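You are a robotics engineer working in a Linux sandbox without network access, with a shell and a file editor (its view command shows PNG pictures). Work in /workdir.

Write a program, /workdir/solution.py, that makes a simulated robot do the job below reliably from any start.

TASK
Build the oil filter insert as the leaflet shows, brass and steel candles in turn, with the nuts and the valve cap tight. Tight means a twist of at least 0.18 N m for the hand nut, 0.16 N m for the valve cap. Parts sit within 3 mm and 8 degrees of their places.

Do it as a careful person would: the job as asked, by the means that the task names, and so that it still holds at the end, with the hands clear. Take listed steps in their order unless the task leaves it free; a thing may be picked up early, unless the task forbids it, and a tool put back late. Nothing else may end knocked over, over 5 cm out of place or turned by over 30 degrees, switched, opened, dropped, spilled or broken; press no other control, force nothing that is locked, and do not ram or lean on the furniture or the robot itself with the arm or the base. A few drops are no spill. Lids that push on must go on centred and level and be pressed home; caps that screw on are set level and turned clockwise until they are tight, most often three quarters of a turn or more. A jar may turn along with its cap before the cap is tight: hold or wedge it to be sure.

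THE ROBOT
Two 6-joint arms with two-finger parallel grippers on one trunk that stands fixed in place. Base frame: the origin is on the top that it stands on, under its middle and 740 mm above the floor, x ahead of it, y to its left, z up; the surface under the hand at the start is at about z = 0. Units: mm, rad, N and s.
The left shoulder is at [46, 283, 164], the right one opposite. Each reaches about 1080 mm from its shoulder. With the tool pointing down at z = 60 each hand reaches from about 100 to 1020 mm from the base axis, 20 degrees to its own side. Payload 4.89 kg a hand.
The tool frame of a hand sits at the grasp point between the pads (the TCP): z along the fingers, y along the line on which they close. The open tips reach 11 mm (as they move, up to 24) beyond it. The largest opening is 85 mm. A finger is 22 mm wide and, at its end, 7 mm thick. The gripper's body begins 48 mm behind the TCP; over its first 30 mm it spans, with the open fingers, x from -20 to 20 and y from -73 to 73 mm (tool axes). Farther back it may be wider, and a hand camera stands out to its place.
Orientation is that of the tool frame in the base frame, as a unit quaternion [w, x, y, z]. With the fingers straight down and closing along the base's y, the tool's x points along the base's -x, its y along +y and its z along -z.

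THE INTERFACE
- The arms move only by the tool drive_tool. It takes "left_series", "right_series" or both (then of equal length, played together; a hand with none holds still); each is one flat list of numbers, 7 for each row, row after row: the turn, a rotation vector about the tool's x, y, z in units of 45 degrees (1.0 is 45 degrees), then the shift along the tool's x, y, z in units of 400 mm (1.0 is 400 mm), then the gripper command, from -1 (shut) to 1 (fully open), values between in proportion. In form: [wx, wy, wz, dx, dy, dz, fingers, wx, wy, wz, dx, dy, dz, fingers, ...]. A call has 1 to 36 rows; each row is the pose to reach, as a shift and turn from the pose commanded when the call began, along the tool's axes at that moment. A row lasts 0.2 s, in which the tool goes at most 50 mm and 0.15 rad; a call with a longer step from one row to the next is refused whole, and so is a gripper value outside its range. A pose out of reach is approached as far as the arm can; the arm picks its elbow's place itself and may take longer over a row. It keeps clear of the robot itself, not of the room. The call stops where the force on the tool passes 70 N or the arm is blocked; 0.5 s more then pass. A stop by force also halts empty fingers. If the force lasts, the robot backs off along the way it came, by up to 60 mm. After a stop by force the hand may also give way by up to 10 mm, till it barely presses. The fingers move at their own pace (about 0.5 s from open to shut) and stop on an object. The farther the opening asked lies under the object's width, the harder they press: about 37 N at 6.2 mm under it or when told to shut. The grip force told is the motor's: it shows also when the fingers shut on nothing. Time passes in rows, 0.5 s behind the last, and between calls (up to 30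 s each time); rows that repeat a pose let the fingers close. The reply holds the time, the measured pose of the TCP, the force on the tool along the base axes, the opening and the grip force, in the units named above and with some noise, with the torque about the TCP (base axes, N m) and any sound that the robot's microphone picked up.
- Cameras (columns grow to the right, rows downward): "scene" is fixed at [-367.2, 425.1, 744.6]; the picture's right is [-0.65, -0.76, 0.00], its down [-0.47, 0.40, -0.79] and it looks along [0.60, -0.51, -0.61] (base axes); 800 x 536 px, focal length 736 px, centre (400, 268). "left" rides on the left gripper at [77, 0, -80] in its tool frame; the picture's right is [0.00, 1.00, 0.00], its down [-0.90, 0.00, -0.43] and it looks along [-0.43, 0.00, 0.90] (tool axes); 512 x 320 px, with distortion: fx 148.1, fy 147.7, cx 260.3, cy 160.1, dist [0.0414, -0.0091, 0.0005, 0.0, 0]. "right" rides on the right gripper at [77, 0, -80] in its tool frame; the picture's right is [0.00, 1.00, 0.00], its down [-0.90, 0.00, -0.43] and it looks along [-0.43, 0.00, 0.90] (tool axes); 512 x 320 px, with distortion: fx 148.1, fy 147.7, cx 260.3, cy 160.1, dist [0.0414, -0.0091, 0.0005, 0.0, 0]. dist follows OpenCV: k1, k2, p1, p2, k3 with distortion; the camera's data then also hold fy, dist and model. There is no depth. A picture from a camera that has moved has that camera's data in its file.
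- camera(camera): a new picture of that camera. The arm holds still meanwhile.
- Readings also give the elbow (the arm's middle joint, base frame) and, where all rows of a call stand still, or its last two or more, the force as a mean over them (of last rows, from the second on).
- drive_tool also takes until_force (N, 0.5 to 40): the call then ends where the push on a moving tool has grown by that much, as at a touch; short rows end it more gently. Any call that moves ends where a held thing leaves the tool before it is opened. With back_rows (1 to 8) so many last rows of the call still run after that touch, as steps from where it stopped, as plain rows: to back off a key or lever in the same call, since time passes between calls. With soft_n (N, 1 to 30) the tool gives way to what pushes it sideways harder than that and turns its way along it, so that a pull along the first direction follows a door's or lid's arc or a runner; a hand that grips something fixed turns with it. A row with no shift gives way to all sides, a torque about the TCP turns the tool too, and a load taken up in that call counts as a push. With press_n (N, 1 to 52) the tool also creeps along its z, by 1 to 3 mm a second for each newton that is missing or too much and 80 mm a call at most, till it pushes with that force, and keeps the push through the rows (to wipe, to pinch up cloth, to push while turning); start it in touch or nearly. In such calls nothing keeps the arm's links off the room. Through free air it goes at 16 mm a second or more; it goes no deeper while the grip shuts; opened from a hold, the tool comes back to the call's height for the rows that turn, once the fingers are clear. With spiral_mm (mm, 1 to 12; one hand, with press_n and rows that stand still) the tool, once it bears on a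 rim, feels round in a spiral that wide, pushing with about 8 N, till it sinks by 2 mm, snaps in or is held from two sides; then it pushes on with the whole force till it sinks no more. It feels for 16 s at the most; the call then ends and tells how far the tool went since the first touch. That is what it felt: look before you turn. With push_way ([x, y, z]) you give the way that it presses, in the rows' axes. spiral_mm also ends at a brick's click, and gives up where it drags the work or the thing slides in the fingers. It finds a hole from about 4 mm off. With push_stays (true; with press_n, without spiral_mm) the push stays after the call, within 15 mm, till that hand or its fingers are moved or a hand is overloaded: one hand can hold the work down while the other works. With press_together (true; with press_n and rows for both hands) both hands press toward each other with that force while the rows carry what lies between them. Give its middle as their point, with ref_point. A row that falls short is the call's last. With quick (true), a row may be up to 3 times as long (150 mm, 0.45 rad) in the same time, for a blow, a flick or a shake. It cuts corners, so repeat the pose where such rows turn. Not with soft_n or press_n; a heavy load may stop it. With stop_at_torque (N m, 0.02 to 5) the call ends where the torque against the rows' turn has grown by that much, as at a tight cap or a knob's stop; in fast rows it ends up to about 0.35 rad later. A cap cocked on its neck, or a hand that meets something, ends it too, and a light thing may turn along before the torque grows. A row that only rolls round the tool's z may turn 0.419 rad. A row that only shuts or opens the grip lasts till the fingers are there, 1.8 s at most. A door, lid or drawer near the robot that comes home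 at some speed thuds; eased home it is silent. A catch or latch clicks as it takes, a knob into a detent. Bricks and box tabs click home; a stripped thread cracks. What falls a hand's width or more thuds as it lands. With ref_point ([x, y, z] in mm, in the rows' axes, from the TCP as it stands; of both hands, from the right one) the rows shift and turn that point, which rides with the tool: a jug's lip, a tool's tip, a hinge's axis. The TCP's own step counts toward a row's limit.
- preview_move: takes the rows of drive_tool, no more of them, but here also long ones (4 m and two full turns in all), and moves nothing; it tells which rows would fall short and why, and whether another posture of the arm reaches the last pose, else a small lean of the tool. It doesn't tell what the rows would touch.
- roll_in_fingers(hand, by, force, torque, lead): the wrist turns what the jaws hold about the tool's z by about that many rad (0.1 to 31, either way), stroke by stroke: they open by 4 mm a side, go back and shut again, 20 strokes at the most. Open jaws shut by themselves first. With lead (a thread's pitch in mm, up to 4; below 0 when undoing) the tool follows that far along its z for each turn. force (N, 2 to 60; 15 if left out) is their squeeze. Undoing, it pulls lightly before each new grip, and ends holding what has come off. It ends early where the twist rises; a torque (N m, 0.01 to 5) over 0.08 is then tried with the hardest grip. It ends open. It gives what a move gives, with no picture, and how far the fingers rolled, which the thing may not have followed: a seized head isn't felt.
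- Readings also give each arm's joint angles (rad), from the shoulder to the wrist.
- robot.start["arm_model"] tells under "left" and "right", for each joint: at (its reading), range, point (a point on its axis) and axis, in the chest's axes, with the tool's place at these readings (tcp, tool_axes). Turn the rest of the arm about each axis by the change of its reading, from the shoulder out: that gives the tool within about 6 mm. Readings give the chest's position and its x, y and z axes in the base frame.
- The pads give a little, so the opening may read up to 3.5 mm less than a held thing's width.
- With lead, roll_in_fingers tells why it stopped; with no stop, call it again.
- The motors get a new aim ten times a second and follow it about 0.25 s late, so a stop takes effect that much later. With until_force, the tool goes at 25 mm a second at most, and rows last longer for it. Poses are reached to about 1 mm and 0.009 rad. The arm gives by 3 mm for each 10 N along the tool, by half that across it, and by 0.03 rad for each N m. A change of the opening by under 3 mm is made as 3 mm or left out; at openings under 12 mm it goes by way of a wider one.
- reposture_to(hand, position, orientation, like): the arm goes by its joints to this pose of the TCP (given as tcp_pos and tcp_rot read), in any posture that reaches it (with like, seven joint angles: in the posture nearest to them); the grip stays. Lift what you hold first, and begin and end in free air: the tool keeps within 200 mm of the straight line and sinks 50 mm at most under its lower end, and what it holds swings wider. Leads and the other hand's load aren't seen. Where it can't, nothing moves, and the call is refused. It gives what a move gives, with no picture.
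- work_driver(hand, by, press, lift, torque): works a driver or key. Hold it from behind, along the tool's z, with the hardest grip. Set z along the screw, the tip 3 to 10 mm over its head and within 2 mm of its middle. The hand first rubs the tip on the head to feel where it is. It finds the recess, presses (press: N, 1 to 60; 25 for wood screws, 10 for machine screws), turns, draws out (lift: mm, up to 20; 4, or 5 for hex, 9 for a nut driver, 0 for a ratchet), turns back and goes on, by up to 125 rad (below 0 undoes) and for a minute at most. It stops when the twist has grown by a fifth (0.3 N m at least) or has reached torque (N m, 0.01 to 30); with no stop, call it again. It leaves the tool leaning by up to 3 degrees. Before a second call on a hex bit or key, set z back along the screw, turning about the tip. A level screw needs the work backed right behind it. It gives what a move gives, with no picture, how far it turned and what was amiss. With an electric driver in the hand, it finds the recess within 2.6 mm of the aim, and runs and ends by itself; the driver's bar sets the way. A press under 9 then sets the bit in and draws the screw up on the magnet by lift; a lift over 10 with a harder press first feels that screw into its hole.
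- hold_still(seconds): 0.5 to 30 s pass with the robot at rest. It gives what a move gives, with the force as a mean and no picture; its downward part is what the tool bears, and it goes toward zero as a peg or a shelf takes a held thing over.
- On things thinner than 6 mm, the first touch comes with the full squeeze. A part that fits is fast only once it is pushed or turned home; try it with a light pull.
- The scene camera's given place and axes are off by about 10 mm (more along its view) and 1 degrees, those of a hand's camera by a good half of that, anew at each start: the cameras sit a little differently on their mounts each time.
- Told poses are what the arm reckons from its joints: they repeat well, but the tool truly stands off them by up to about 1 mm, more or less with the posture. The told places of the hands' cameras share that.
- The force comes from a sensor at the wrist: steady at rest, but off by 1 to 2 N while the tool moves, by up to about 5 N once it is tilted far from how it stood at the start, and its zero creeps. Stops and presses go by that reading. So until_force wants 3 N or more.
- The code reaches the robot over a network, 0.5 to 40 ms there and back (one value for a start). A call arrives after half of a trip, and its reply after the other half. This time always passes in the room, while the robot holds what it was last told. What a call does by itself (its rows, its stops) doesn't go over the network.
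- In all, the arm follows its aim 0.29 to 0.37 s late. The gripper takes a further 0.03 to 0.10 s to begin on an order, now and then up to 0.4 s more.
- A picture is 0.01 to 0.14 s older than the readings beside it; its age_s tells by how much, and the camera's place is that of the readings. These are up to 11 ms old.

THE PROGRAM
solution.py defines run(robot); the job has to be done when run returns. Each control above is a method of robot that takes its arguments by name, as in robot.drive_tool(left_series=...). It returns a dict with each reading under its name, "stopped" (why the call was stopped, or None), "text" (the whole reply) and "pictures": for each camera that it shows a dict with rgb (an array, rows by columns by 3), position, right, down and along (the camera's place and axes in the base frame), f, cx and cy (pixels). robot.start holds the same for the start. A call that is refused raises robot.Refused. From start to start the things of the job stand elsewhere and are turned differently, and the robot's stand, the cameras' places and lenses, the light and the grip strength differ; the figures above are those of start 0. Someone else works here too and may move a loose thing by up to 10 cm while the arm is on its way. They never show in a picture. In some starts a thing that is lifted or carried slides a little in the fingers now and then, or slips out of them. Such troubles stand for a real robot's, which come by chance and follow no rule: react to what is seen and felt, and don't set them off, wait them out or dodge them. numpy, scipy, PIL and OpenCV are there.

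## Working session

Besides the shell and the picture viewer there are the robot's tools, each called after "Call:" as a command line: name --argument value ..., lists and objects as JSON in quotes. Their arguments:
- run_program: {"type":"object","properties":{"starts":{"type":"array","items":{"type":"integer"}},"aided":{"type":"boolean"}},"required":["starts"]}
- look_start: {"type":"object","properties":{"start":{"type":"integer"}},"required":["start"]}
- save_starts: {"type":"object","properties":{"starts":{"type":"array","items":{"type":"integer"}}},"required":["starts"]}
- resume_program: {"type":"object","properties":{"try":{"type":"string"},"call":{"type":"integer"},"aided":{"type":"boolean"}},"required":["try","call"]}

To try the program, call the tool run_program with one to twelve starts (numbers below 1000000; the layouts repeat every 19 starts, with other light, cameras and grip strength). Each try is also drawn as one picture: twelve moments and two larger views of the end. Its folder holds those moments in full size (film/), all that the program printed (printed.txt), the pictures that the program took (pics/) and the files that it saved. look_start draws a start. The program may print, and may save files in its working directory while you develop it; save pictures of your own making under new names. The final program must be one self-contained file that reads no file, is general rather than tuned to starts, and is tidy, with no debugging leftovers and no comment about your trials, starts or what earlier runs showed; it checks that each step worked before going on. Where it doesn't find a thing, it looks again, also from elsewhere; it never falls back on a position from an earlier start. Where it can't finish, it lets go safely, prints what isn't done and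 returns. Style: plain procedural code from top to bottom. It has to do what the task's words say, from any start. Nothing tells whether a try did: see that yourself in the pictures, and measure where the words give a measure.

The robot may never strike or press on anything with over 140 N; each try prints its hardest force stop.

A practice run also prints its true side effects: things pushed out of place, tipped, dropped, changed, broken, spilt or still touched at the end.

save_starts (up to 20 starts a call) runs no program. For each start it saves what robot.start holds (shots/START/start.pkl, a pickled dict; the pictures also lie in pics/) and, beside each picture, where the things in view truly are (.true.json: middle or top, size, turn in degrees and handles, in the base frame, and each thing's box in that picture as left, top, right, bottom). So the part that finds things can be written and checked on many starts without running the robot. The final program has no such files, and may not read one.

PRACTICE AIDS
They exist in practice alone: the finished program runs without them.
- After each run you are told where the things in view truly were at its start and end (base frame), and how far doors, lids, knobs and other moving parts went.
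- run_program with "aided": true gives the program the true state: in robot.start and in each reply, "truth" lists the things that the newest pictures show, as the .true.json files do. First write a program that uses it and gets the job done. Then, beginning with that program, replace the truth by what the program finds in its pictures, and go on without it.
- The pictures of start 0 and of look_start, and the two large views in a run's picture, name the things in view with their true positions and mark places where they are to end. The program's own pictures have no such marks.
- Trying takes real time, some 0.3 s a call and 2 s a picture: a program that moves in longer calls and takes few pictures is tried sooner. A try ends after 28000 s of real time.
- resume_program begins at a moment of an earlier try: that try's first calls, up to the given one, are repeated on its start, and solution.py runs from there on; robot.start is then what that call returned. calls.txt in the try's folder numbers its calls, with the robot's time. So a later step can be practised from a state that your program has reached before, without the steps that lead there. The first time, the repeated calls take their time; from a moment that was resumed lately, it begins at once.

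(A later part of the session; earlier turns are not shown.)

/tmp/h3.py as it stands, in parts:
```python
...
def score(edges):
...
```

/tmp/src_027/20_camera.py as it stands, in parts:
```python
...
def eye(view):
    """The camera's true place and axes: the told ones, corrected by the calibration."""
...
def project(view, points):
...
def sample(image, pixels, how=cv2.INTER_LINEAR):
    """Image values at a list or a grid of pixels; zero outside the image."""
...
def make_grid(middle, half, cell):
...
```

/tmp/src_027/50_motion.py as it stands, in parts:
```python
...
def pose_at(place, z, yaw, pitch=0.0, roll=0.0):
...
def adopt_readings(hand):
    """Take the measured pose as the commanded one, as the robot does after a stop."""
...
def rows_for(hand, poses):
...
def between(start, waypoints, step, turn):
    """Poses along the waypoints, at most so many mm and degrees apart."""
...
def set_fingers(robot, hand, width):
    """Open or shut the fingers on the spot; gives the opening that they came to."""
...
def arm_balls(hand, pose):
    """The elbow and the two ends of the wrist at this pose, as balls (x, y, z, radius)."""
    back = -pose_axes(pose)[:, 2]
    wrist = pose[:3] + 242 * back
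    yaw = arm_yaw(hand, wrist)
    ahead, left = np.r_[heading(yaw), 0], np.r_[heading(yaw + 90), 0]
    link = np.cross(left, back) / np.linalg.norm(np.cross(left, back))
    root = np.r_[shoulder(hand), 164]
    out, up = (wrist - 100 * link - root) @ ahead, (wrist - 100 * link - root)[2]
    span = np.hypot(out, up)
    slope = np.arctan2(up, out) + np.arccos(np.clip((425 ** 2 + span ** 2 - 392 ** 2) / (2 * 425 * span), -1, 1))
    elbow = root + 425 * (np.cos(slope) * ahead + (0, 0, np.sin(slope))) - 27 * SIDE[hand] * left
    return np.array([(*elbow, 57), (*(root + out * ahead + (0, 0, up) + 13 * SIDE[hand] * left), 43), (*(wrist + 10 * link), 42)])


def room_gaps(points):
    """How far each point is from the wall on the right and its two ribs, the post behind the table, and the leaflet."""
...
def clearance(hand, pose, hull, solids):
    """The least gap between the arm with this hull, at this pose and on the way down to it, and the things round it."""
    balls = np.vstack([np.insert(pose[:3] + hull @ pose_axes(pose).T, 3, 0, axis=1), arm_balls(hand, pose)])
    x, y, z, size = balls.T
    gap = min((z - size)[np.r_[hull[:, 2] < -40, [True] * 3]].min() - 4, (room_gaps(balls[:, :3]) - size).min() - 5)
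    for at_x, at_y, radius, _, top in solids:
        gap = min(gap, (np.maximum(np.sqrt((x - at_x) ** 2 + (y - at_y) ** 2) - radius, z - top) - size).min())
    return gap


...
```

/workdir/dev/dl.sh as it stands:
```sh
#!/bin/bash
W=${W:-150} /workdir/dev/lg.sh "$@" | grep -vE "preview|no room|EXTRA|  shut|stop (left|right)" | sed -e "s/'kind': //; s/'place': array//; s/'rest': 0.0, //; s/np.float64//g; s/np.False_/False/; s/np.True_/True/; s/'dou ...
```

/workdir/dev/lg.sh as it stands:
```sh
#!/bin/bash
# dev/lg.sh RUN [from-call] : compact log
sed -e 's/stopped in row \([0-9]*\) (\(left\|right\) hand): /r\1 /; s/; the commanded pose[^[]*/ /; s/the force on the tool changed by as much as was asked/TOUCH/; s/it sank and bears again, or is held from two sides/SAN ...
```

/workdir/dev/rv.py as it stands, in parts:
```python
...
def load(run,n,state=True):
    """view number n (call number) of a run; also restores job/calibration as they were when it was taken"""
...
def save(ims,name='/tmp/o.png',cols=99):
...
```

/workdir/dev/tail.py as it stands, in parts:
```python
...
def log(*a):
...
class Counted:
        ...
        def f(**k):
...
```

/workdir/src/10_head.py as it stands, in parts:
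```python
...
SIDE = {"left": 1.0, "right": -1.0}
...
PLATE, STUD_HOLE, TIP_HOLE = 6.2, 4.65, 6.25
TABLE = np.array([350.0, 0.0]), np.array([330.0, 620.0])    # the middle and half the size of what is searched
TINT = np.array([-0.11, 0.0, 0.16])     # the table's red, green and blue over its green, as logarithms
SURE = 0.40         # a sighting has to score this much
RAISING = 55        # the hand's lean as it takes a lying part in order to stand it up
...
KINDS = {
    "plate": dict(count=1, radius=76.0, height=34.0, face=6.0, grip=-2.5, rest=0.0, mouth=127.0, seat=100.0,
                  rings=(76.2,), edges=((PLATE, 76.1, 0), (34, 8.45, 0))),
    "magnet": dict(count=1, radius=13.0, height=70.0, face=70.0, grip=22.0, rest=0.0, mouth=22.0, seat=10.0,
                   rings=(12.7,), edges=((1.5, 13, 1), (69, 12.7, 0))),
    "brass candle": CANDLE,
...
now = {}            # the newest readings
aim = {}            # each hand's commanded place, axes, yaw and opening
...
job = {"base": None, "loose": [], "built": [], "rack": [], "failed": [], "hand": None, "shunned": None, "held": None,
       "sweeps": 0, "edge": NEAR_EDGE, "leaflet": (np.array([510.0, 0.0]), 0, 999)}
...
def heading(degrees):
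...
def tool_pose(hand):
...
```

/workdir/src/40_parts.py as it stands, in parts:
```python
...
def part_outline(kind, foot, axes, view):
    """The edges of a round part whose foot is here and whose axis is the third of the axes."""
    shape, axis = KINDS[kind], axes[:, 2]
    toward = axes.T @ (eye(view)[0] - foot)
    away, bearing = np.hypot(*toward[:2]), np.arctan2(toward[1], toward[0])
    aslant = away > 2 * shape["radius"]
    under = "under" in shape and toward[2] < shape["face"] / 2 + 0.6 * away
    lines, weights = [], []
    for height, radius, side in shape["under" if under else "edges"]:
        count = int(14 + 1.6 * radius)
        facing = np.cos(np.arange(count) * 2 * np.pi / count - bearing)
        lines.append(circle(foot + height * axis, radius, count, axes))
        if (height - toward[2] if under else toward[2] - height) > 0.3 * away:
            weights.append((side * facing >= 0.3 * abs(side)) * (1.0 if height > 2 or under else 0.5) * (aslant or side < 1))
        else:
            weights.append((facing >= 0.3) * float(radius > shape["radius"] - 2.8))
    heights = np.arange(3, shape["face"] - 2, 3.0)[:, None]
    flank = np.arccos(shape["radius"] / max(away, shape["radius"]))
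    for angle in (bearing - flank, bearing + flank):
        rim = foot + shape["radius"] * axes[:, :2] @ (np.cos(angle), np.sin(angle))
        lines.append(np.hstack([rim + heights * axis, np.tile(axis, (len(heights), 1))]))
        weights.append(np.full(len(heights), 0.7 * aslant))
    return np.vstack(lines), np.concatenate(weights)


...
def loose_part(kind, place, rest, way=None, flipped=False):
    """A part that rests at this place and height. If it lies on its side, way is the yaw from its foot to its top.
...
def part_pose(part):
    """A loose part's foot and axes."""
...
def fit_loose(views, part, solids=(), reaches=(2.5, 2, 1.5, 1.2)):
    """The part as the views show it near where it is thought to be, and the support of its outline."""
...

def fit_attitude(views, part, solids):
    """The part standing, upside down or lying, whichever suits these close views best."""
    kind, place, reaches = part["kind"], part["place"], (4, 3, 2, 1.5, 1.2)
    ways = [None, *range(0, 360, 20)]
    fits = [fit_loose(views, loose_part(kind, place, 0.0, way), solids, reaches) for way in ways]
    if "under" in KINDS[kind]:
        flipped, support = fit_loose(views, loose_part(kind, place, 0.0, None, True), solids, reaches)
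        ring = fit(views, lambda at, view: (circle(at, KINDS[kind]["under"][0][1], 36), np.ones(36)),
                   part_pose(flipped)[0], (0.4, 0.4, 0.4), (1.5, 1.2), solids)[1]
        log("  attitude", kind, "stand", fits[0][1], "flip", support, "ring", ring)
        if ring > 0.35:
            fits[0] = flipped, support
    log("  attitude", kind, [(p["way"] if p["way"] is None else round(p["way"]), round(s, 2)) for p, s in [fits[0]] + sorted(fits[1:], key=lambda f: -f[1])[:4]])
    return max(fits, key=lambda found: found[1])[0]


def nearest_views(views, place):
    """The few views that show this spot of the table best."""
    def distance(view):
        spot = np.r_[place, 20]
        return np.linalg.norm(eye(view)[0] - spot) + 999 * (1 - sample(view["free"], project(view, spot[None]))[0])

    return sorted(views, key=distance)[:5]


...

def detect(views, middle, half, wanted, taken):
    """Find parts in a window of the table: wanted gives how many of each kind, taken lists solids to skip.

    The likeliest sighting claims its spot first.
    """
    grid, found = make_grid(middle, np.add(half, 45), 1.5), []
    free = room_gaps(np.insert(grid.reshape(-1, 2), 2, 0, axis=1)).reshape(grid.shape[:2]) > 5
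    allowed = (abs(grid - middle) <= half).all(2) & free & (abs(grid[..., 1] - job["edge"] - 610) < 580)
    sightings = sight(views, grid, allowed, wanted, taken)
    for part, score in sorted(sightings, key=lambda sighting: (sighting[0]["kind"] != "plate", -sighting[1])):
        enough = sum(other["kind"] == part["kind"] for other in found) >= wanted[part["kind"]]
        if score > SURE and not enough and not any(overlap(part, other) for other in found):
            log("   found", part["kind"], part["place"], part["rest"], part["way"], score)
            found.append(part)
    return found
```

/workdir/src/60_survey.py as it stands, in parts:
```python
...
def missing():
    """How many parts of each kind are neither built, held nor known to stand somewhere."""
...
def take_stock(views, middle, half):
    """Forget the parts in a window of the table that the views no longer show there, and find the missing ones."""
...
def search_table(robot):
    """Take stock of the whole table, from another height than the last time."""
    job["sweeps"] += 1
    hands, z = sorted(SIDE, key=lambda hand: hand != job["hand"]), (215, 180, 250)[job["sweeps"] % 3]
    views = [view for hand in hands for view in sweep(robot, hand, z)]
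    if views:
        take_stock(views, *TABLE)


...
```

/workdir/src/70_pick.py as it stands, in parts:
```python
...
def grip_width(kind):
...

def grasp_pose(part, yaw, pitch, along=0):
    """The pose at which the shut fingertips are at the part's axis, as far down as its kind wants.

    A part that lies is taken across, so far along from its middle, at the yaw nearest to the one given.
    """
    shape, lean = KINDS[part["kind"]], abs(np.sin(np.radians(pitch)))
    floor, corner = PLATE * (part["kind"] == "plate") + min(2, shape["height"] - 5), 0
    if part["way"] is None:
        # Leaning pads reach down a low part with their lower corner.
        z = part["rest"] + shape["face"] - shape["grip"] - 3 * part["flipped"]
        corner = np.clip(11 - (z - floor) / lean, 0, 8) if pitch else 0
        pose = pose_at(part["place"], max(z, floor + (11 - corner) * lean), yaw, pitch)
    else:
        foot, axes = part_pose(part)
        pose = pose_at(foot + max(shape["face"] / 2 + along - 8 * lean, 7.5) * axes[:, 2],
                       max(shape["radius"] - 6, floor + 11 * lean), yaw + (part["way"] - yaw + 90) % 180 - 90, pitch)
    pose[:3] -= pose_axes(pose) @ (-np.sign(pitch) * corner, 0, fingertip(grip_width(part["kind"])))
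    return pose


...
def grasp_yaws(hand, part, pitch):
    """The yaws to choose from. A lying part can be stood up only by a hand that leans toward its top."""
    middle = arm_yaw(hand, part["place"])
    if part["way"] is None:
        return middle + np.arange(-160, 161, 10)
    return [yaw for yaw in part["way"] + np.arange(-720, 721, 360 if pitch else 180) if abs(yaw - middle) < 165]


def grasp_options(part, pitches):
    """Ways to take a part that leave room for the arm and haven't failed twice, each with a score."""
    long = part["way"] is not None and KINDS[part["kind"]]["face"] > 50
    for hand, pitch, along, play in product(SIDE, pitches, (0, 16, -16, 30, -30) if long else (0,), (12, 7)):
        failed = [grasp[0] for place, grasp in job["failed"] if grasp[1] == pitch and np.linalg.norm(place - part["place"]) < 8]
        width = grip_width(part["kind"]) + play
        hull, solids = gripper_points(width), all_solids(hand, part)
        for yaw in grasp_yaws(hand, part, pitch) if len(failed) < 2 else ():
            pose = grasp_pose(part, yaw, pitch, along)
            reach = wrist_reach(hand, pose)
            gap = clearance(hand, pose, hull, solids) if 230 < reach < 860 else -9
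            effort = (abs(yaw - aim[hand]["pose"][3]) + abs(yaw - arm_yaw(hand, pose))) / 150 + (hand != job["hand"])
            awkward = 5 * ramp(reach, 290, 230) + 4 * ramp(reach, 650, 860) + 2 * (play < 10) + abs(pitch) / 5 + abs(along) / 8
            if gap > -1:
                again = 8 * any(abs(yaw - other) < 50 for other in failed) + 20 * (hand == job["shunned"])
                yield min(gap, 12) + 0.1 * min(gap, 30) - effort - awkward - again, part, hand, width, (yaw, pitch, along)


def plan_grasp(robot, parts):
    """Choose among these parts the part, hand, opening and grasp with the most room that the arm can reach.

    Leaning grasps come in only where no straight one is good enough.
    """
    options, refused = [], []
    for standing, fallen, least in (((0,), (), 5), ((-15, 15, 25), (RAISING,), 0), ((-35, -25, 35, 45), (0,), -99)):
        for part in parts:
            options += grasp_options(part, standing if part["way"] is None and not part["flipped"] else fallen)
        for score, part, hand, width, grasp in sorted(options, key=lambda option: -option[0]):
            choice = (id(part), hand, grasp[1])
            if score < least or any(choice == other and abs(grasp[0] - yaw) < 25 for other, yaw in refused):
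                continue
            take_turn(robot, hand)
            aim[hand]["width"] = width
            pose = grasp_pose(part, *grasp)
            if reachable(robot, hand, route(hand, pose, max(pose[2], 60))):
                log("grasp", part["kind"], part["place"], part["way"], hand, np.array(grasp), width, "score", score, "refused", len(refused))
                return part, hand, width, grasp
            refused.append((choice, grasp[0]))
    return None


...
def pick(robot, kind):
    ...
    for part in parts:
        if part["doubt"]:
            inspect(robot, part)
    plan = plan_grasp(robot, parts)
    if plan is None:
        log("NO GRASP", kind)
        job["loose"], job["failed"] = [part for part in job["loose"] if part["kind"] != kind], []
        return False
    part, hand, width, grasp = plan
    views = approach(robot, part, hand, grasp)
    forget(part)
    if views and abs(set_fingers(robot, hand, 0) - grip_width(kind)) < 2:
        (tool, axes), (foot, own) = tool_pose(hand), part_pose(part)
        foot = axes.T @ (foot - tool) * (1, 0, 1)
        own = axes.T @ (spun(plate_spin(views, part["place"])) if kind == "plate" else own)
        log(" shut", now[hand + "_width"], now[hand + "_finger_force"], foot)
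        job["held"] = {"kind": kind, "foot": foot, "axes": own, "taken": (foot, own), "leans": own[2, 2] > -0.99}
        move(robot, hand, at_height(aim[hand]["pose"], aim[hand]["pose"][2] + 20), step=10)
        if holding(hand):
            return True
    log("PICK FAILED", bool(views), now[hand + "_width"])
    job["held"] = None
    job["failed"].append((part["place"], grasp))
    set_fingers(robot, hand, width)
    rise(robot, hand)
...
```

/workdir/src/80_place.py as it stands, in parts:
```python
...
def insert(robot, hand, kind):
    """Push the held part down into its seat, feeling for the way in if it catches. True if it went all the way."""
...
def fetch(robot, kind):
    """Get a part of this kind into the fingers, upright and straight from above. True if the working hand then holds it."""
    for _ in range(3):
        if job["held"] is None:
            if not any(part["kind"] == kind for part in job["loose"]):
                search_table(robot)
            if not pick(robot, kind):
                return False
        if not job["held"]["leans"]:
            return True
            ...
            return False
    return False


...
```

```bash
cd /workdir; W=200 dev/lg.sh 028_start3 1576 1583 | head; echo "== 4 cap"; W=200 dev/lg.sh 028_start4 269 452 | grep -E "grasp|stop|seen|FAILED" | head -14; echo "== 1 cap"; dev/dl.sh 028_start1 355 491 | grep -vE "TRUTH|stock"|head -20; echo "== 1 washer"; dev/dl.sh 028_start1 943 1023 | head -12; echo "== 4 poppet";  dev/dl.sh 028_start4 1035 1172 | grep -E "grasp|FAIL|set down|TRUTH|missing" | head -20
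```

```text
[1576] grasp poppet [438.51 20.06] None right [-93.95 55. 0. ] 28.00 score -0.13 refused 0
[1579] seen [-0.18 -0.11] None 0.66
[1581] seen [-0.03 0.03] None 0.82
[1582] EXTRA {'the right forearm leant on something, up to 33 N': '', 'stops so far': 1, 'truth': [{'name': 'filter base', 'centre': [282.0, -138.0, 63.0], 'size': [150.0, 152.0, 127.0], 'yaw': -91.0,
[1582] stop right [437.18 3.78 24.84 -93.95 55. 0. ] [437.6 3.3 37.7] r6 the arm was blocked (forearm on something outside) [-2.7, -1.8, -0.1]
[1582] PICK FAILED False 28.30
== 4 cap
[272] grasp cap [243.74 -79.94] None left [4.64 0. 0. ] 45.60 score -1.23 refused 0
[274] seen [-0.19 -0.52] None 0.82
[276] seen [0.82 0.98] None 0.96
[277] stop left [244.38 -79.49 31.03 4.64 0. 0. ] [244.7 -80.2 43.6] r7 TOUCH [0.9, 0.6, 2.2]
[277] PICK FAILED False 45.60
[306] grasp cap [243.64 -79.75] None left [4.64 0. 0. ] 45.60 score -8.59 refused 0
[308] seen [ 0.11 -0.53] None 0.82
[310] seen [0.3 0.93] None 1.00
[311] stop left [244.05 -79.34 31.03 4.64 0. 0. ] [243.9 -79.3 43.6] r7 TOUCH [0.4, 0.8, 2.3]
[311] PICK FAILED False 45.60
[398] grasp cap [243.85 -80.2 ] None left [4.63 0. 0. ] 45.60 score -1.35 refused 0
[400] seen [-0.07 -0.32] None 0.79
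[402] seen [0.53 1.18] None 0.96
[403] stop left [244.32 -79.34 31.03 4.63 0. 0. ] [245.1 -80.1 43.8] r7 TOUCH [1.3, 0.1, 1.9]
== 1 cap
[355] DROP cap [200. 200.] None
[411] found cap [369.48 201.02] 0.00 None 0.66
[423] attitude cap stand 0.53 flip 0.69 ring 0.75
[423] attitude cap [(None, (0.69)), (78, (0.34)), (25, (0.31)), (257, (0.31)), (310, (0.3))]
[423] inspected {'cap', ([369.08, 200.12]), 'way': None, 'flipped': True, }
[425] grasp cap [369.08 200.12] None left [15.1 55. 0. ] 45.60 score 2.63 refused 0
[427] seen [-0.4 0.49] None 0.73
[429] seen [ 0.15 -0.38] None 0.64
[431] shut 33.20 29.70 [ 8.66 -0. 12.25]
[436] set down {'cap', ([400., 220.]), 'way': (19.23), 'flipped': False, } [388
[451] attitude cap stand 0.47 flip 0.34 ring 0.20
[451] attitude cap [(None, (0.47)), (20, (0.79)), (21, (0.78)), (21, (0.75)), (195, (0.63))]
[451] inspected {'cap', ([400.2 , 220.07]), 'way': (20.42), 'flipped': False, 
[453] grasp cap [400.2 220.07] 20.43 left [20.43 55. 0. ] 45.60 score 1.25 refused 0
[455] seen [0.97 0.35] 19.37 0.78
[457] seen [-0.36 -0.4 ] 18.09 0.66
[459] shut 33.20 30.10 [ 8.81 0. 25.8 ]
[463] set down {'cap', ([420., 240.]), 'way': None, 'flipped': False, } [413.03 237.24 26.22 22.73
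[478] attitude cap stand 0.87 flip 0.52 ring 0.04
[478] attitude cap [(None, (0.87)), (307, (0.35)), (310, (0.34)), (140, (0.34)), (118, (0.32))]
== 1 washer
[943] DROP washer [400. 400.] {'centre': [407.0, 454.0, 2.0], 'tilt': 0, 'yaw': 124.0}
[955] found washer [406.07 453.98] 0.00 None 0.69
[955] stock: missing {'nut': 1, 'poppet': 1}
[956] grasp washer [406.07 453.98] None left [-121.91 0. 0. ] 34.00 score 14.00 refused 0
[958] seen [0.33 0.19] None 0.85
[960] seen [-0.42 -0.68] None 0.84
[961] PICK FAILED False 33.60
[976] found washer [406.21 453.96] 0.00 None 0.70
[976] stock: missing {'nut': 1, 'poppet': 1}
[977] grasp washer [406.21 453.96] None left [28.08 0. 0. ] 34.00 score 14.10 refused 0
[979] seen [ 0.13 -0.06] None 0.72
[981] seen [0.38 0.03] None 0.82
== 4 poppet
[1047] stock: missing {'poppet': 1}
[1090] stock: missing {}
[1104] TRUTH inspected {'centre': [576.0, 203.0, 8.0], 'tilt': 90, 'yaw': -170.0}
[1105] grasp poppet [576.28 203.13] 280.22 left [-79.78 0. 0. ] 28.00 score 13.09 refused 0
[1116] set down {'poppet', ([460., 380.]), 'way': (-76.39), 'flipped': False, } 
[1132] TRUTH inspected {'centre': [459.0, 379.0, 8.0], 'tilt': 90, 'yaw': -166.0}
[1133] grasp poppet [459.08 379.57] 284.50 left [-75.5 55. 0. ] 28.00 score 1.01 refused 0
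[1144] set down {'poppet', ([460., 380.]), 'way': None, 'flipped': False, } [456.02 396.42 27.44 -
[1160] TRUTH inspected {'centre': [461.0, 380.0, 8.0], 'tilt': 0, 'yaw': 171.0}
[1161] grasp poppet [460.96 380.55] None left [13.66 0. 0. ] 28.00 score 14.10 refused 0
```

```bash
cd /workdir; grep -h " room " runs/028_start*/log.txt | cut -c1-60 | awk 'NR%2==0'; grep -h "attitude.*ring" runs/028_start*/log.txt | awk '{k=$3; printf "%s %s/%s/%s\n",k,$5,$7,$9}' | sort | awk '{a[$1]=a[$1]" "$2} END{for(k in a) print k,a[k]}' | fold -w 220
```

```text
[76] room -720.00 (array([ 536., -240.]), 0, 212)
[76] room -720.00 (array([ 512., -184.]), 0, 212)
[76] room -724.00 (array([ 524., -220.]), 0, 212)
[442]   no room on the way right [211.77 175.7  183.    66.8
[76] room -720.00 (array([ 516., -216.]), -2, 212)
[76] room -720.00 (array([ 524., -236.]), 2, 212)
[76] room -720.00 (array([ 528., -232.]), -2, 212)
poppet  0.31/0.23/0.24 0.31/0.26/0.18 0.31/0.27/0.21 0.31/0.34/0.34 0.31/0.34/0.39 0.32/0.28/0.23 0.32/0.30/0.31 0.32/0.32/0.15 0.35/0.35/0.23 0.36/0.27/0.22 0.39/0.29/0.29 0.39/0.68/0.64 0.41/0.76/0.61 0.43/0.63/0.65 0.
45/0.63/0.67 0.46/0.68/0.62 0.73/0.29/0.21 0.77/0.28/0.21 0.77/0.28/0.23 0.78/0.30/0.24 0.80/0.31/0.30 0.80/0.32/0.30 0.87/0.23/0.23 0.88/0.37/0.35 0.89/0.35/0.32
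cap  0.38/0.33/0.38 0.43/0.33/0.19 0.47/0.34/0.20 0.49/0.67/0.73 0.53/0.69/0.75 0.67/0.80/0.88 0.74/0.43/0.06 0.77/0.41/0.01 0.78/0.41/0.02 0.78/0.46/0.07 0.78/0.48/0.10 0.78/0.50/0.10 0.80/0.44/0.38 0.81/0.43/0.24 0.82/
0.44/0.05 0.83/0.48/0.08 0.83/0.51/0.13 0.87/0.46/0.03 0.87/0.50/0.12 0.87/0.52/0.04 0.88/0.47/0.26 0.88/0.49/0.07 0.89/0.49/0.29 0.91/0.52/0.17
spring  np.float64(0.22)),/np.float64(0.71)),/np.float64(0.67)), np.float64(0.26)),/np.float64(0.55)),/np.float64(0.55)), np.float64(0.27)),/np.float64(0.53)),/np.float64(0.5)), np.float64(0.28)),/np.float64(0.63)),/np.f
loat64(0.61)), np.float64(0.28)),/np.float64(0.67)),/np.float64(0.66)), np.float64(0.29)),/np.float64(0.59)),/np.float64(0.56)), np.float64(0.29)),/np.float64(0.66)),/np.float64(0.66)), np.float64(0.3)),/np.float64(0.6))
,/np.float64(0.59)), np.float64(0.3)),/np.float64(0.66)),/np.float64(0.62)), np.float64(0.3)),/np.float64(0.67)),/np.float64(0.66)), np.float64(0.31)),/np.float64(0.58)),/np.float64(0.55)), np.float64(0.31)),/np.float64(
0.58)),/np.float64(0.56)), np.float64(0.31)),/np.float64(0.6)),/np.float64(0.57)), np.float64(0.31)),/np.float64(0.67)),/np.float64(0.33)), np.float64(0.33)),/np.float64(0.62)),/np.float64(0.61)), np.float64(0.33)),/np.f
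loat64(0.67)),/np.float64(0.57)), np.float64(0.33)),/np.float64(0.67)),/np.float64(0.66)), np.float64(0.33)),/np.float64(0.68)),/np.float64(0.67)), np.float64(0.34)),/np.float64(0.63)),/np.float64(0.58)), np.float64(0.34
)),/np.float64(0.65)),/np.float64(0.62)), np.float64(0.34)),/np.float64(0.67)),/np.float64(0.67)), np.float64(0.34)),/np.float64(0.7)),/np.float64(0.67)), np.float64(0.35)),/np.float64(0.65)),/np.float64(0.62)), np.float
64(0.35)),/np.float64(0.7)),/np.float64(0.69)), np.float64(0.35)),/np.float64(0.75)),/np.float64(0.75)), np.float64(0.37)),/np.float64(0.57)),/np.float64(0.54)), np.float64(0.37)),/np.float64(0.58)),/np.float64(0.55)), n
p.float64(0.37)),/np.float64(0.62)),/np.float64(0.61)), np.float64(0.37)),/np.float64(0.62)),/np.float64(0.62)), np.float64(0.39)),/np.float64(0.6)),/np.float64(0.58)), np.float64(0.43)),/np.float64(0.57)),/np.float64(0.
57)), np.float64(0.78)),/np.float64(0.46)),/np.float64(0.46)), np.float64(0.8)),/np.float64(0.49)),/np.float64(0.48)), np.float64(0.8)),/np.float64(0.55)),/np.float64(0.5)), np.float64(0.87)),/np.float64(0.52)),/np.float
64(0.48)),
```

```bash
cd /workdir; cat > /tmp/t.py <<'E'
import sys; sys.path.insert(0,'/workdir/dev')
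from looks import *
v=load('028_start3',1581)
pose=np.array([437.6,3.3,37.7,-93.95,55,0])
B=S.arm_balls('right',pose); print(B, S.room_gaps(B[:,:3])-B[:,3], S.job['leaflet'])
for t in np.linspace(0,1,6):
    p=B[0]*(1-t)+B[1]*t; print(p, S.room_gaps(p[None,:3]))
print([(p['kind'],p['place']) for p in S.job['loose']], S.job['base'])
E
python3 /tmp/t.py; grep -n "^1582\|^ *1582" runs/028_start3/calls.txt | cut -c1-200; ls runs/028_start3/pics | tail -3;  W=250 dev/lg.sh 028_start1 961 961;  grep "^\[961\]" runs/028_start1/log.txt | cut -c1-200
```

```text
[[ 279.28 -338.8   519.92   57.  ]
 [ 369.33 -358.04  136.79   43.  ]
 [ 432.86 -192.29  180.48   42.  ]] [331.72 157.4  123.03] (array([ 524., -220.]), 0, 212)
[ 279.28 -338.8   519.92   57.  ] [388.72]
[ 297.29 -342.65  443.29   54.2 ] [370.71]
[ 315.3  -346.49  366.66   51.4 ] [352.7]
[ 333.31 -350.34  290.04   48.6 ] [304.13]
[ 351.32 -354.19  213.41   45.8 ] [252.26]
[ 369.33 -358.04  136.79   43.  ] [200.4]
[('plate', array([ 303.  , -435.77])), ('spacer', array([454.17,  52.31])), ('spacer', array([313.21, 176.71])), ('nut', array([363.45, 138.75])), ('spacer', array([478.2 ,  92.72])), ('nut', array([601.28, 160.18])), ('brass candle', array([ 121.03, -124.55])), ('brass candle', array([274.8 , -27.82])), ('magnet', array([ 442.6 , -393.06])), ('steel candle', array([ 237.94, -274.86])), ('steel candle', array([ 308.65, -289.23])), ('brass candle', array([386.74,  43.36])), ('steel candle', array([ 352.53, -272.07])), ('washer', array([ 447.52, -213.87])), ('washer', array([ 432.98, -104.84])), ('spring', array([240.,  60.])), ('nut', array([460., 400.])), ('washer', array([440., 200.])), ('poppet', array([438.33,  19.96]))] [ 281.64 -137.99  119.18]
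1582:1582 2227.8 s drive_tool
997_right.png
999_right.json
999_right.png
[961] stop left [ 405.98 453.49 22.85 -121.91 0. 0. ] [406.8 453.4 38.4] r3 TOUCH [0.0, 0.0, 3.7]
[961] PICK FAILED False 33.60
[961] EXTRA {'truth': [{'name': 'filter base', 'centre': [315.0, -125.0, 63.0], 'size': [150.0, 152.0, 127.0], 'yaw': -92.0, 'tilt': 0, 'foot_top_z': [0.0, 127.0]}, {'name': 'magnet core', 'centre': [
[961] stop left [ 405.98  453.49   22.85 -121.91    0.      0.  ] [406.8 453.4  38.4] stopped in row 3 (left hand): the force on the tool changed by as much as was asked; the commanded pose now lies o
[961] PICK FAILED False 33.60
```

```bash
cd /workdir; python3 - <<'E'
def sub(p, *pairs):
    s=open(p).read()
    for a,b in pairs:
        assert s.count(a)==1,(p,a,s.count(a))
        s=s.replace(a,b)
    open(p,'w').write(s)
sub('src/40_parts.py',
('''    for height, radius, side in shape["under" if under else "edges"]:
''','''    for k, (height, radius, side) in enumerate(shape["edges"] + shape.get("under", ())):
'''),
('''        if (height - toward[2] if under else toward[2] - height) > 0.3 * away:
''','''        if under != (k >= len(shape["edges"])):
            weights.append(np.zeros(count))
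        elif (height - toward[2] if under else toward[2] - height) > 0.3 * away:
'''))
s=open('src/40_parts.py').read()
old=s[s.index('def fit_attitude'):s.index('def nearest_views')]
new='''def fit_attitude(views, part, solids):
    """The part standing, upside down or lying, whichever suits these close views best."""
    kind = part["kind"]
    attitudes = [(None, False), (None, "under" in KINDS[kind]), *[(way, False) for way in range(0, 360, 20)]]
    fits = [fit_loose(views, loose_part(kind, part["place"], 0.0, *attitude), solids, (4, 3, 2, 1.5, 1.2)) for attitude in attitudes]
    log("  attitude", kind, np.array([s for _, s in fits[:2]]), np.array([(p["way"], s) for p, s in sorted(fits[2:], key=lambda f: -f[1])[:3]]).ravel())
    return max(fits, key=lambda found: found[1])[0]


'''
open('src/40_parts.py','w').write(s.replace(old,new))
sub('src/50_motion.py',
('''    """The elbow and the two ends of the wrist at this pose, as balls (x, y, z, radius)."""''','''    """The elbow and the wrist's links at this pose, as balls (x, y, z, radius)."""'''),
('''    return np.array([(*elbow, 57), (*(root + out * ahead + (0, 0, up) + 13 * SIDE[hand] * left), 43), (*(wrist + 10 * link), 42)])
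''','''    corners = root + out * ahead + (0, 0, up) + 13 * SIDE[hand] * left, wrist - 100 * link, wrist + 10 * link
    links = np.vstack([np.linspace(*corners[:2], 4), np.linspace(*corners[1:], 4)[1:]])
    return np.vstack([np.r_[elbow, 57], np.insert(links, 3, 43, axis=1)])
'''),
('''np.r_[hull[:, 2] < -40, [True] * 3]''','''np.r_[hull[:, 2] < -40, size[len(hull):] > 0]'''))
sub('src/70_pick.py',
('''        foot, axes = part_pose(part)
        pose = pose_at(foot + max(shape["face"] / 2 + along - 8 * lean, 7.5) * axes[:, 2],
                       max(shape["radius"] - 6, floor + 11 * lean), yaw + (part["way"] - yaw + 90) % 180 - 90, pitch)
''','''        yaw = way_near(part, yaw)
        place = part["place"] + max(along - 8 * lean, 7.5 - shape["face"] / 2) * heading(yaw)
        pose = pose_at(place, max(shape["radius"] - 6, floor + 11 * lean), yaw, pitch)
'''),
('''def grasp_pose(''','''def has_top(kind):
    """Whether a part's two ends differ."""
    return "under" in KINDS[kind] or "candle" in kind


def way_near(part, yaw):
    """Of the two ways along a lying part, the one nearer to this yaw."""
    return yaw + (part["way"] - yaw + 90) % 180 - 90


def grasp_pose('''),
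('''    return [yaw for yaw in part["way"] + np.arange(-720, 721, 360 if pitch else 180) if abs(yaw - middle) < 165]
''','''    step = 360 if pitch and has_top(part["kind"]) else 180
    return [yaw for yaw in part["way"] + np.arange(-720, 721, step) if abs(yaw - middle) < 165]
'''),
('''    part, hand, width, grasp = plan
''','''    part, hand, width, grasp = plan
    if part["way"] is not None and not has_top(kind):
        part["way"] = grasp[0]
'''),
('''2 * (play < 10) + abs(pitch) / 5 + abs(along) / 8
''','''2 * (play < 10) + abs(along) / 8
            awkward += 5 if pitch == RAISING else abs(pitch) / 5
'''))
E
./build.sh dev/tail.py; cat dev/t_all.py; cat > /tmp/t.py <<'E'
import sys; sys.path.insert(0,'/workdir/dev')
from looks import *
run,a,b=sys.argv[1],int(sys.argv[2]),int(sys.argv[3])
ns=[n for n in sorted(int(os.path.basename(p)[1:5]) for p in glob.glob(f'/workdir/runs/{run}/v*.pkl')) if a<n<=b]
V=[load(run,n) for n in ns]
grid=S.make_grid((330,0),(400,720),1.3); acc=np.zeros((*grid.shape[:2],3)); W=np.zeros(grid.shape[:2])
for v in V:
    pts=np.dstack([grid,np.full(grid.shape[:2],8.)]); px=S.project(v,pts); w=S.sample(v['free'],px)*(200/np.linalg.norm(pts-S.eye(v)[0],axis=2))**16
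    acc+=S.sample(v['rgb'],px)*w[...,None]; W+=w
Image.fromarray((acc/(W[...,None]+1e-30)).astype(np.uint8)[::-1,::-1]).save('/tmp/o.png')
E
python3 /tmp/t.py 028_start6 378 421
```

```text
"""python3 dev/t_all.py RUN... : redo the survey's detection offline and compare with the run's own result"""
import sys; sys.path.insert(0,'/workdir/dev')
from t_sur import *
cv2.setNumThreads(1)
for run in sys.argv[1:]:
    vs=survey_views(run)
    old=list(S.job['loose']); S.job['loose']=[]; S.job['rack']=[]
    for p in old: p.setdefault('way',None)
    S.job['edge']=-515.0; S.log=lambda *a:None
    S.map_room(vs)
    rec=[]; _sight=S.sight
    def sight(*a):
        for p,s in _sight(*a):
            rec.append((p,s)); yield p,s
    S.sight=sight
    S.take_stock(vs,*S.TABLE); S.sight=_sight
    new=S.job['loose']
    sc={id(p):s for p,s in rec}
    diff=[(p['kind'],p['place'].round(),p['way']) for p in new if not any(o['kind']==p['kind'] and np.linalg.norm(o['place']-p['place'])<4 and p['way'] is None for o in old)]
    low=sorted((round(float(sc[id(p)]),2),p['kind']) for p in new)[:3]
    # best false sighting: not at a found part of that kind
    false=sorted(((round(float(s),2),p['kind'],'lying' if p['way'] is not None else '', 'on '+','.join(o['kind'] for o in new if S.overlap(p,o))) for p,s in rec if not any(o['kind']==p['kind'] and np.linalg.norm(o['place']-p['place'])<6 and p['way'] is None for o in new)),reverse=True)
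    print(run,'missing',S.missing(),'new',diff,'low',low,'cap %.2f'%max([sc[id(p)] for p in new if p['kind']=='cap']+[0]),'false',false[:1],[f for f in false if f[3]=='on '][:1],flush=True)
```

View /tmp/o.png

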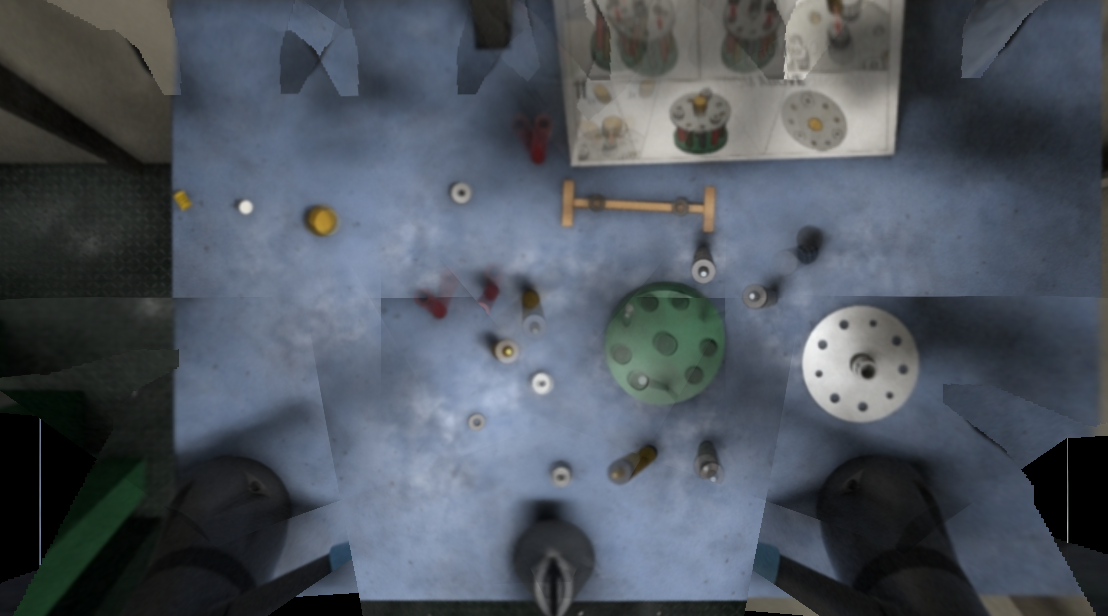

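```bash
cd /workdir; python3 - <<'E'
def sub(p, *pairs):
    s=open(p).read()
    for a,b in pairs:
        assert s.count(a)==1,(p,a,s.count(a))
        s=s.replace(a,b)
    open(p,'w').write(s)
sub('src/10_head.py',('''TABLE = np.array([350.0, 0.0]), np.array([330.0, 620.0])    # the middle and half the size of what is searched
''','''TABLE = np.array([345.0, 610.0])        # half the table's depth and width, as far as they are searched
'''))
sub('src/40_parts.py',(''' & free & (abs(grid[..., 1] - job["edge"] - 610) < 580)''',''' & free & (abs(grid - table_middle()) < TABLE).all(2)'''),
('''def detect(views''','''def table_middle():
    return TABLE + (-20, job["edge"])


def detect(views'''))
s=open('src/60_survey.py').read().replace('take_stock(views, *TABLE)','take_stock(views, table_middle(), TABLE)'); open('src/60_survey.py','w').write(s)
s=open('dev/t_all.py').read().replace('*S.TABLE','S.table_middle(),S.TABLE'); open('dev/t_all.py','w').write(s)
E
./build.sh dev/tail.py; cat > /tmp/t2.py <<'E'
import sys; sys.path.insert(0,'/workdir/dev')
from looks import *
cv2.setNumThreads(1)
S.log=lambda *a: print(*a) if 'found' in a[0] or 'stock' in a[0] or 'GONE' in a[0] else None
for arg in sys.argv[1:]:
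    run,a,b=arg.split(','); a=int(a); b=int(b)
    ns=[n for n in sorted(int(os.path.basename(p)[1:5]) for p in glob.glob(f'/workdir/runs/{run}/v*.pkl')) if a<n<=b]
    V=[load(run,n) for n in ns]; print(run,S.missing())
    _s=S.sight; rec=[]
    def sight(*a):
        for p,s in _s(*a): rec.append((round(float(s),2),p['kind'],p['place'].round(),p['way'])); yield p,s
    S.sight=sight; S.take_stock(V,S.table_middle(),S.TABLE); S.sight=_s
    print(sorted(rec,key=lambda r:-r[0])[:5])
E
python3 /tmp/t2.py 028_start6,378,421 028_start1,127,171 028_start8,100,144 028_start3,218,262 | cut -c1-420 & (time python3 dev/t_all.py 027_start38 027_start40 027_start41 027_start43 027_start44 027_start45 027_start47 027_start48 027_start51 027_start56) 2>&1 | cut -c1-250; wait
```

```text
028_start6 {'spring': 1}
   found spring [470.49 484.21] 0.0 211.0874077280423 0.48609050047900876
stock: missing {}
[(0.49, 'spring', array([470., 484.]), np.float64(211.0874077280423)), (0.43, 'spring', array([469., 483.]), np.float64(30.699401384271813)), (0.4, 'spring', array([470., 483.]), None), (0.22, 'spring', array([454., 313.]), np.float64(178.3400528025094)), (0.19, 'spring', array([451., 315.]), np.float64(341.78093382498986))]
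028_start1 {'poppet': 1}
   found poppet [393.31 480.67] 0.0 None 0.5808994390849336
stock: missing {}
[(0.58, 'poppet', array([393., 481.]), None), (0.5, 'poppet', array([392., 480.]), np.float64(83.20556156411597)), (0.46, 'poppet', array([393., 483.]), np.float64(266.36027369770875)), (0.2, 'poppet', array([  -6., -516.]), np.float64(66.19660746078897)), (0.2, 'poppet', array([ 67., 345.]), np.float64(313.95625065026445))]
028_start8 {'poppet': 1}
stock: missing {'poppet': 1}
[(0.18, 'poppet', array([   5., -293.]), np.float64(69.42886206573066)), (0.16, 'poppet', array([   2., -506.]), np.float64(60.82561447556875)), (0.14, 'poppet', array([   1., -508.]), np.float64(243.81904239573532)), (0.13, 'poppet', array([   6., -293.]), np.float64(261.1061524557993)), (0.12, 'poppet', array([-20., 437.]), None)]
028_start3 {'cap': 1}
stock: missing {'cap': 1}
[]
027_start38 missing {} new [] low [(0.57, 'washer'), (0.58, 'steel candle'), (0.59, 'washer')] cap 0.88 false [(0.32, 'washer', '', 'on nut')] [(0.32, 'plate', '', 'on ')]
027_start40 missing {} new [] low [(0.5, 'nut'), (0.5, 'washer'), (0.51, 'washer')] cap 0.69 false [(0.4, 'magnet', 'lying', 'on ')] [(0.4, 'magnet', 'lying', 'on ')]
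027_start41 missing {} new [] low [(0.54, 'washer'), (0.56, 'washer'), (0.58, 'washer')] cap 0.82 false [(0.33, 'plate', '', 'on ')] [(0.33, 'plate', '', 'on ')]
027_start43 missing {} new [] low [(0.55, 'washer'), (0.59, 'steel candle'), (0.59, 'washer')] cap 0.69 false [(0.39, 'washer', '', 'on nut')] [(0.31, 'washer', '', 'on ')]
027_start44 missing {} new [] low [(0.47, 'washer'), (0.55, 'washer'), (0.56, 'steel candle')] cap 0.75 false [(0.35, 'magnet', '', 'on steel candle')] [(0.34, 'plate', '', 'on ')]
027_start45 missing {} new [] low [(0.46, 'cap'), (0.53, 'washer'), (0.53, 'washer')] cap 0.46 false [(0.41, 'poppet', 'lying', 'on poppet')] [(0.3, 'washer', '', 'on ')]
027_start47 missing {} new [] low [(0.48, 'washer'), (0.51, 'washer'), (0.51, 'washer')] cap 0.68 false [(0.37, 'steel candle', '', 'on magnet')] [(0.34, 'magnet', 'lying', 'on ')]
027_start48 missing {} new [] low [(0.56, 'washer'), (0.59, 'washer'), (0.6, 'washer')] cap 0.84 false [(0.35, 'spring', 'lying', 'on spring')] [(0.3, 'washer', '', 'on ')]
027_start51 missing {} new [] low [(0.57, 'washer'), (0.61, 'washer'), (0.62, 'steel candle')] cap 0.86 false [(0.38, 'cap', 'lying', 'on cap')] [(0.35, 'magnet', 'lying', 'on ')]
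027_start56 missing {} new [] low [(0.52, 'washer'), (0.58, 'washer'), (0.58, 'washer')] cap 0.76 false [(0.35, 'cap', 'lying', 'on cap')] [(0.31, 'plate', '', 'on ')]

real	5m45.071s
user	5m43.254s
sys	0m0.913s
```

```bash
cd /workdir; for d in runs/02[157]_*; do W=150 dev/lg.sh $(basename $d) | grep -E " grasp |left the tool" | grep -B1 "left the tool" | sed -e 's/score.*//; s/the held thing.*//' | awk -v r=$(basename $d) '/grasp/{g=$0} /stop/{print r, substr(g,index(g,"grasp")+6,38), "->", substr($0,index($0,"] [")+1)}'; done
```

```text
021_start27 steel candle [ 240.11 -258.98] right 2 ->  [ 240.3 -259.1 113.5] r3 
025_start34 washer [ 440. -300.] None right [-1.97 ->  [ 442. -299.9 43.8] r3 
025_start37 spacer [487.28 112.53] None left [-21. ->  [485.5 109.1 237.3] r5 
025_start37 washer [ 440. -300.] None right [-21.9 ->  [ 305.3 -176.3 182.9] r14 
027_start38 spacer [325.77 231.54] None left [-11. ->  [325.7 232.7 152. ] r2 
027_start41 poppet [159.38 43.53] None left [64.76 ->  [177.2 36.4 151.6] r7 
027_start41 poppet [252.31 90.89] None left [-39.2 ->  [180.8 39.9 65.2] r10 
027_start51 steel candle [405.36 -86. ] None right ->  [404.8 -86.3 241.8] r4 
027_start51 steel candle [ 405.97 -145.84] 272.70  ->  [ 393.8 -163.4 216.8] r12 
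027_start51 nut [162.2 55.53] None left [-23.77 0. ->  [166. 55.7 184.5] r5 
027_start56 washer [ 440. -300.] None right [-1.97 ->  [ 441.4 -298.6 34.5] r2 
027_start56 nut [488.64 67.14] None right [6.83 0. ->  [460.6 29.2 184.8] r6 
027_start56 nut [505.89 89.08] None left [-22.72 0 ->  [503.7 89.8 47.1] r3 
027_start56 nut [ 110.19 -141.38] None left [-131. ->  [ 110.6 -140.3 174.1] r4 
027_start56 cap [167.08 178.28] None right [17.21  ->  [172.8 171.2 187.9] r5 
```

```bash
cd /workdir; python3 - <<'E'
def sub(p, *pairs):
    s=open(p).read()
    for a,b in pairs:
        assert s.count(a)==1,(p,a,s.count(a))
        s=s.replace(a,b)
    open(p,'w').write(s)
sub('src/70_pick.py',
('''    """The pose at which the shut fingertips are at the part's axis, as far down as its kind wants.

    A part that lies is taken across, so far along from its middle, at the yaw nearest to the one given.
    """''','''    """The pose at which the shut fingertips are as far down a part as its kind wants, so far along from its middle.

    A part that lies is taken across, at the yaw nearest to the one given.
    """'''),
('''pose = pose_at(part["place"], max(z, floor''','''pose = pose_at(part["place"] + along * heading(yaw), max(z, floor'''),
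('''def grasp_options(part, pitches):
    """Ways to take a part that leave room for the arm and haven't failed twice, each with a score."""
    long = part["way"] is not None and KINDS[part["kind"]]["face"] > 50
    for hand, pitch, along, play in product(SIDE, pitches, (0, 16, -16, 30, -30) if long else (0,), (12, 7)):
''','''def grasp_manners(part, rank):
    """The hand's lean and its shift from the part's middle: the best ones at rank 0, the last resorts at rank 2."""
    if part["way"] is None and not part["flipped"]:
        return [[(0, 0)], [(0, 7), (0, -7), (-15, 0), (15, 0), (25, 0)], [(-35, 0), (-25, 0), (35, 0), (45, 0)]][rank]
    shifts = (0, 16, -16, 30, -30) if KINDS[part["kind"]]["face"] > 50 else (0, 7)[:rank]
    return list(product([(), (RAISING,), (0,)][rank], shifts))


def grasp_options(part, rank):
    """Ways to take a part that leave room for the arm and haven't failed twice, each with a score."""
    for hand, (pitch, along), play in product(SIDE, grasp_manners(part, rank), (12, 7)):
'''),
('''    Leaning grasps come in only where no straight one is good enough.
''','''    Leaning and off-centre grasps come in only where no plain one is good enough.
'''),
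('''    for standing, fallen, least in (((0,), (), 5), ((-15, 15, 25), (RAISING,), 0), ((-35, -25, 35, 45), (0,), -99)):
        for part in parts:
            options += grasp_options(part, standing if part["way"] is None and not part["flipped"] else fallen)
''','''    for rank, least in enumerate((5, 0, -99)):
        options += [option for part in parts for option in grasp_options(part, rank)]
'''),
('''"leans": own[2, 2] > -0.99}''','''"askew": own[2, 2] > -0.99 or grasp[2] != 0}'''),
('''            awkward += 5 if pitch == RAISING else abs(pitch) / 5
''','''            awkward += 5 if pitch == RAISING else abs(pitch) / 5 + 2 * (along != 0)
'''))
sub('src/80_place.py',('''job["held"]["leans"]''','''job["held"]["askew"]'''))
E
cat > dev/inject.py <<'E'
INJ = {"rng": None, "seen": set(), "n": None}
def truth_now(robot, kind):
    key = {"brass candle": "brass", "steel candle": "steel"}.get(kind, kind)
    tr = robot.camera(camera="scene").get("truth") or []
    return [(t["name"][:9], t["centre"], t["tilt"]) for t in tr if key in t["name"] and t["tilt"] > 5 or t["tilt"] > 5]
_bring_over, _move = bring_over, move
def bring_over(robot, hand, kind, degrees):
    if INJ["rng"] is None: INJ["rng"] = np.random.default_rng(int(abs(job["base"][0]) * 1000) + SEED)
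    if (kind, degrees) not in INJ["seen"]:
        INJ["seen"].add((kind, degrees))
        if INJ["rng"].random() < PROB.get(kind, 0.3): INJ["n"] = int(INJ["rng"].integers(1, 8))
    return _bring_over(robot, hand, kind, degrees)
def move(robot, hand, *waypoints, **k):
    if INJ["n"] and job["held"] and not k:
        n, INJ["n"] = INJ["n"], None
        poses = between(aim[hand]["pose"], waypoints, 42, 7.5)[:n + 2]
        rows = np.array(rows_for(hand, poses)[hand + "_series"]).reshape(-1, 7)
        rows[min(n, len(rows) - 1):, 6] = (grip_width(job["held"]["kind"]) + 25) / 42.6 - 1
        now.update(robot.drive_tool(**{hand + "_series": rows.ravel().tolist()})); adopt_readings(hand)
        set_fingers(robot, hand, 0)
        log("INJECT", job["held"]["kind"], n, tool_pose(hand)[0], truth_now(robot, job["held"]["kind"]))
        return False
    return _move(robot, hand, *waypoints, **k)
SEED = 0
PROB = {"magnet": 0.5, "plate": 0.5, "poppet": 0.4, "spring": 0.4, "cap": 0.4, "washer": 0.25, "nut": 0.25}
E
./build.sh dev/tail.py dev/inject.py; cat > /tmp/t.py <<'E'
import sys; sys.path.insert(0,'/workdir/dev')
from looks import *
v=load('028_start4',276)
for h in S.SIDE: S.aim[h]={'pose':np.array([300,0,200,0,0,0.])}
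p=[p for p in S.job['loose'] if p['kind']=='cap'][0]
for r in range(3): print([(round(o[0],1),)+o[2:] for o in sorted(S.grasp_options(p,r),key=lambda o:-o[0])[:2]])
p['way']=30.
for r in range(3): print(S.grasp_manners(p,r))
E
python3 /tmp/t.py; rm -rf runs/021_start2[5-9] runs/021_start3*
```

```text
[(np.float64(0.0), 'left', 45.6, (np.float64(4.589669052331807), 0, 0)), (np.float64(-1.8), 'left', 40.6, (np.float64(4.589669052331807), 0, 0))]
[(np.float64(-5.4), 'right', 45.6, (np.float64(-8.551785355592536), 15, 0)), (np.float64(-7.1), 'right', 45.6, (np.float64(171.44821464440747), -15, 0))]
[]
[]
[(55, 0)]
[(0, 0), (0, 7)]
```

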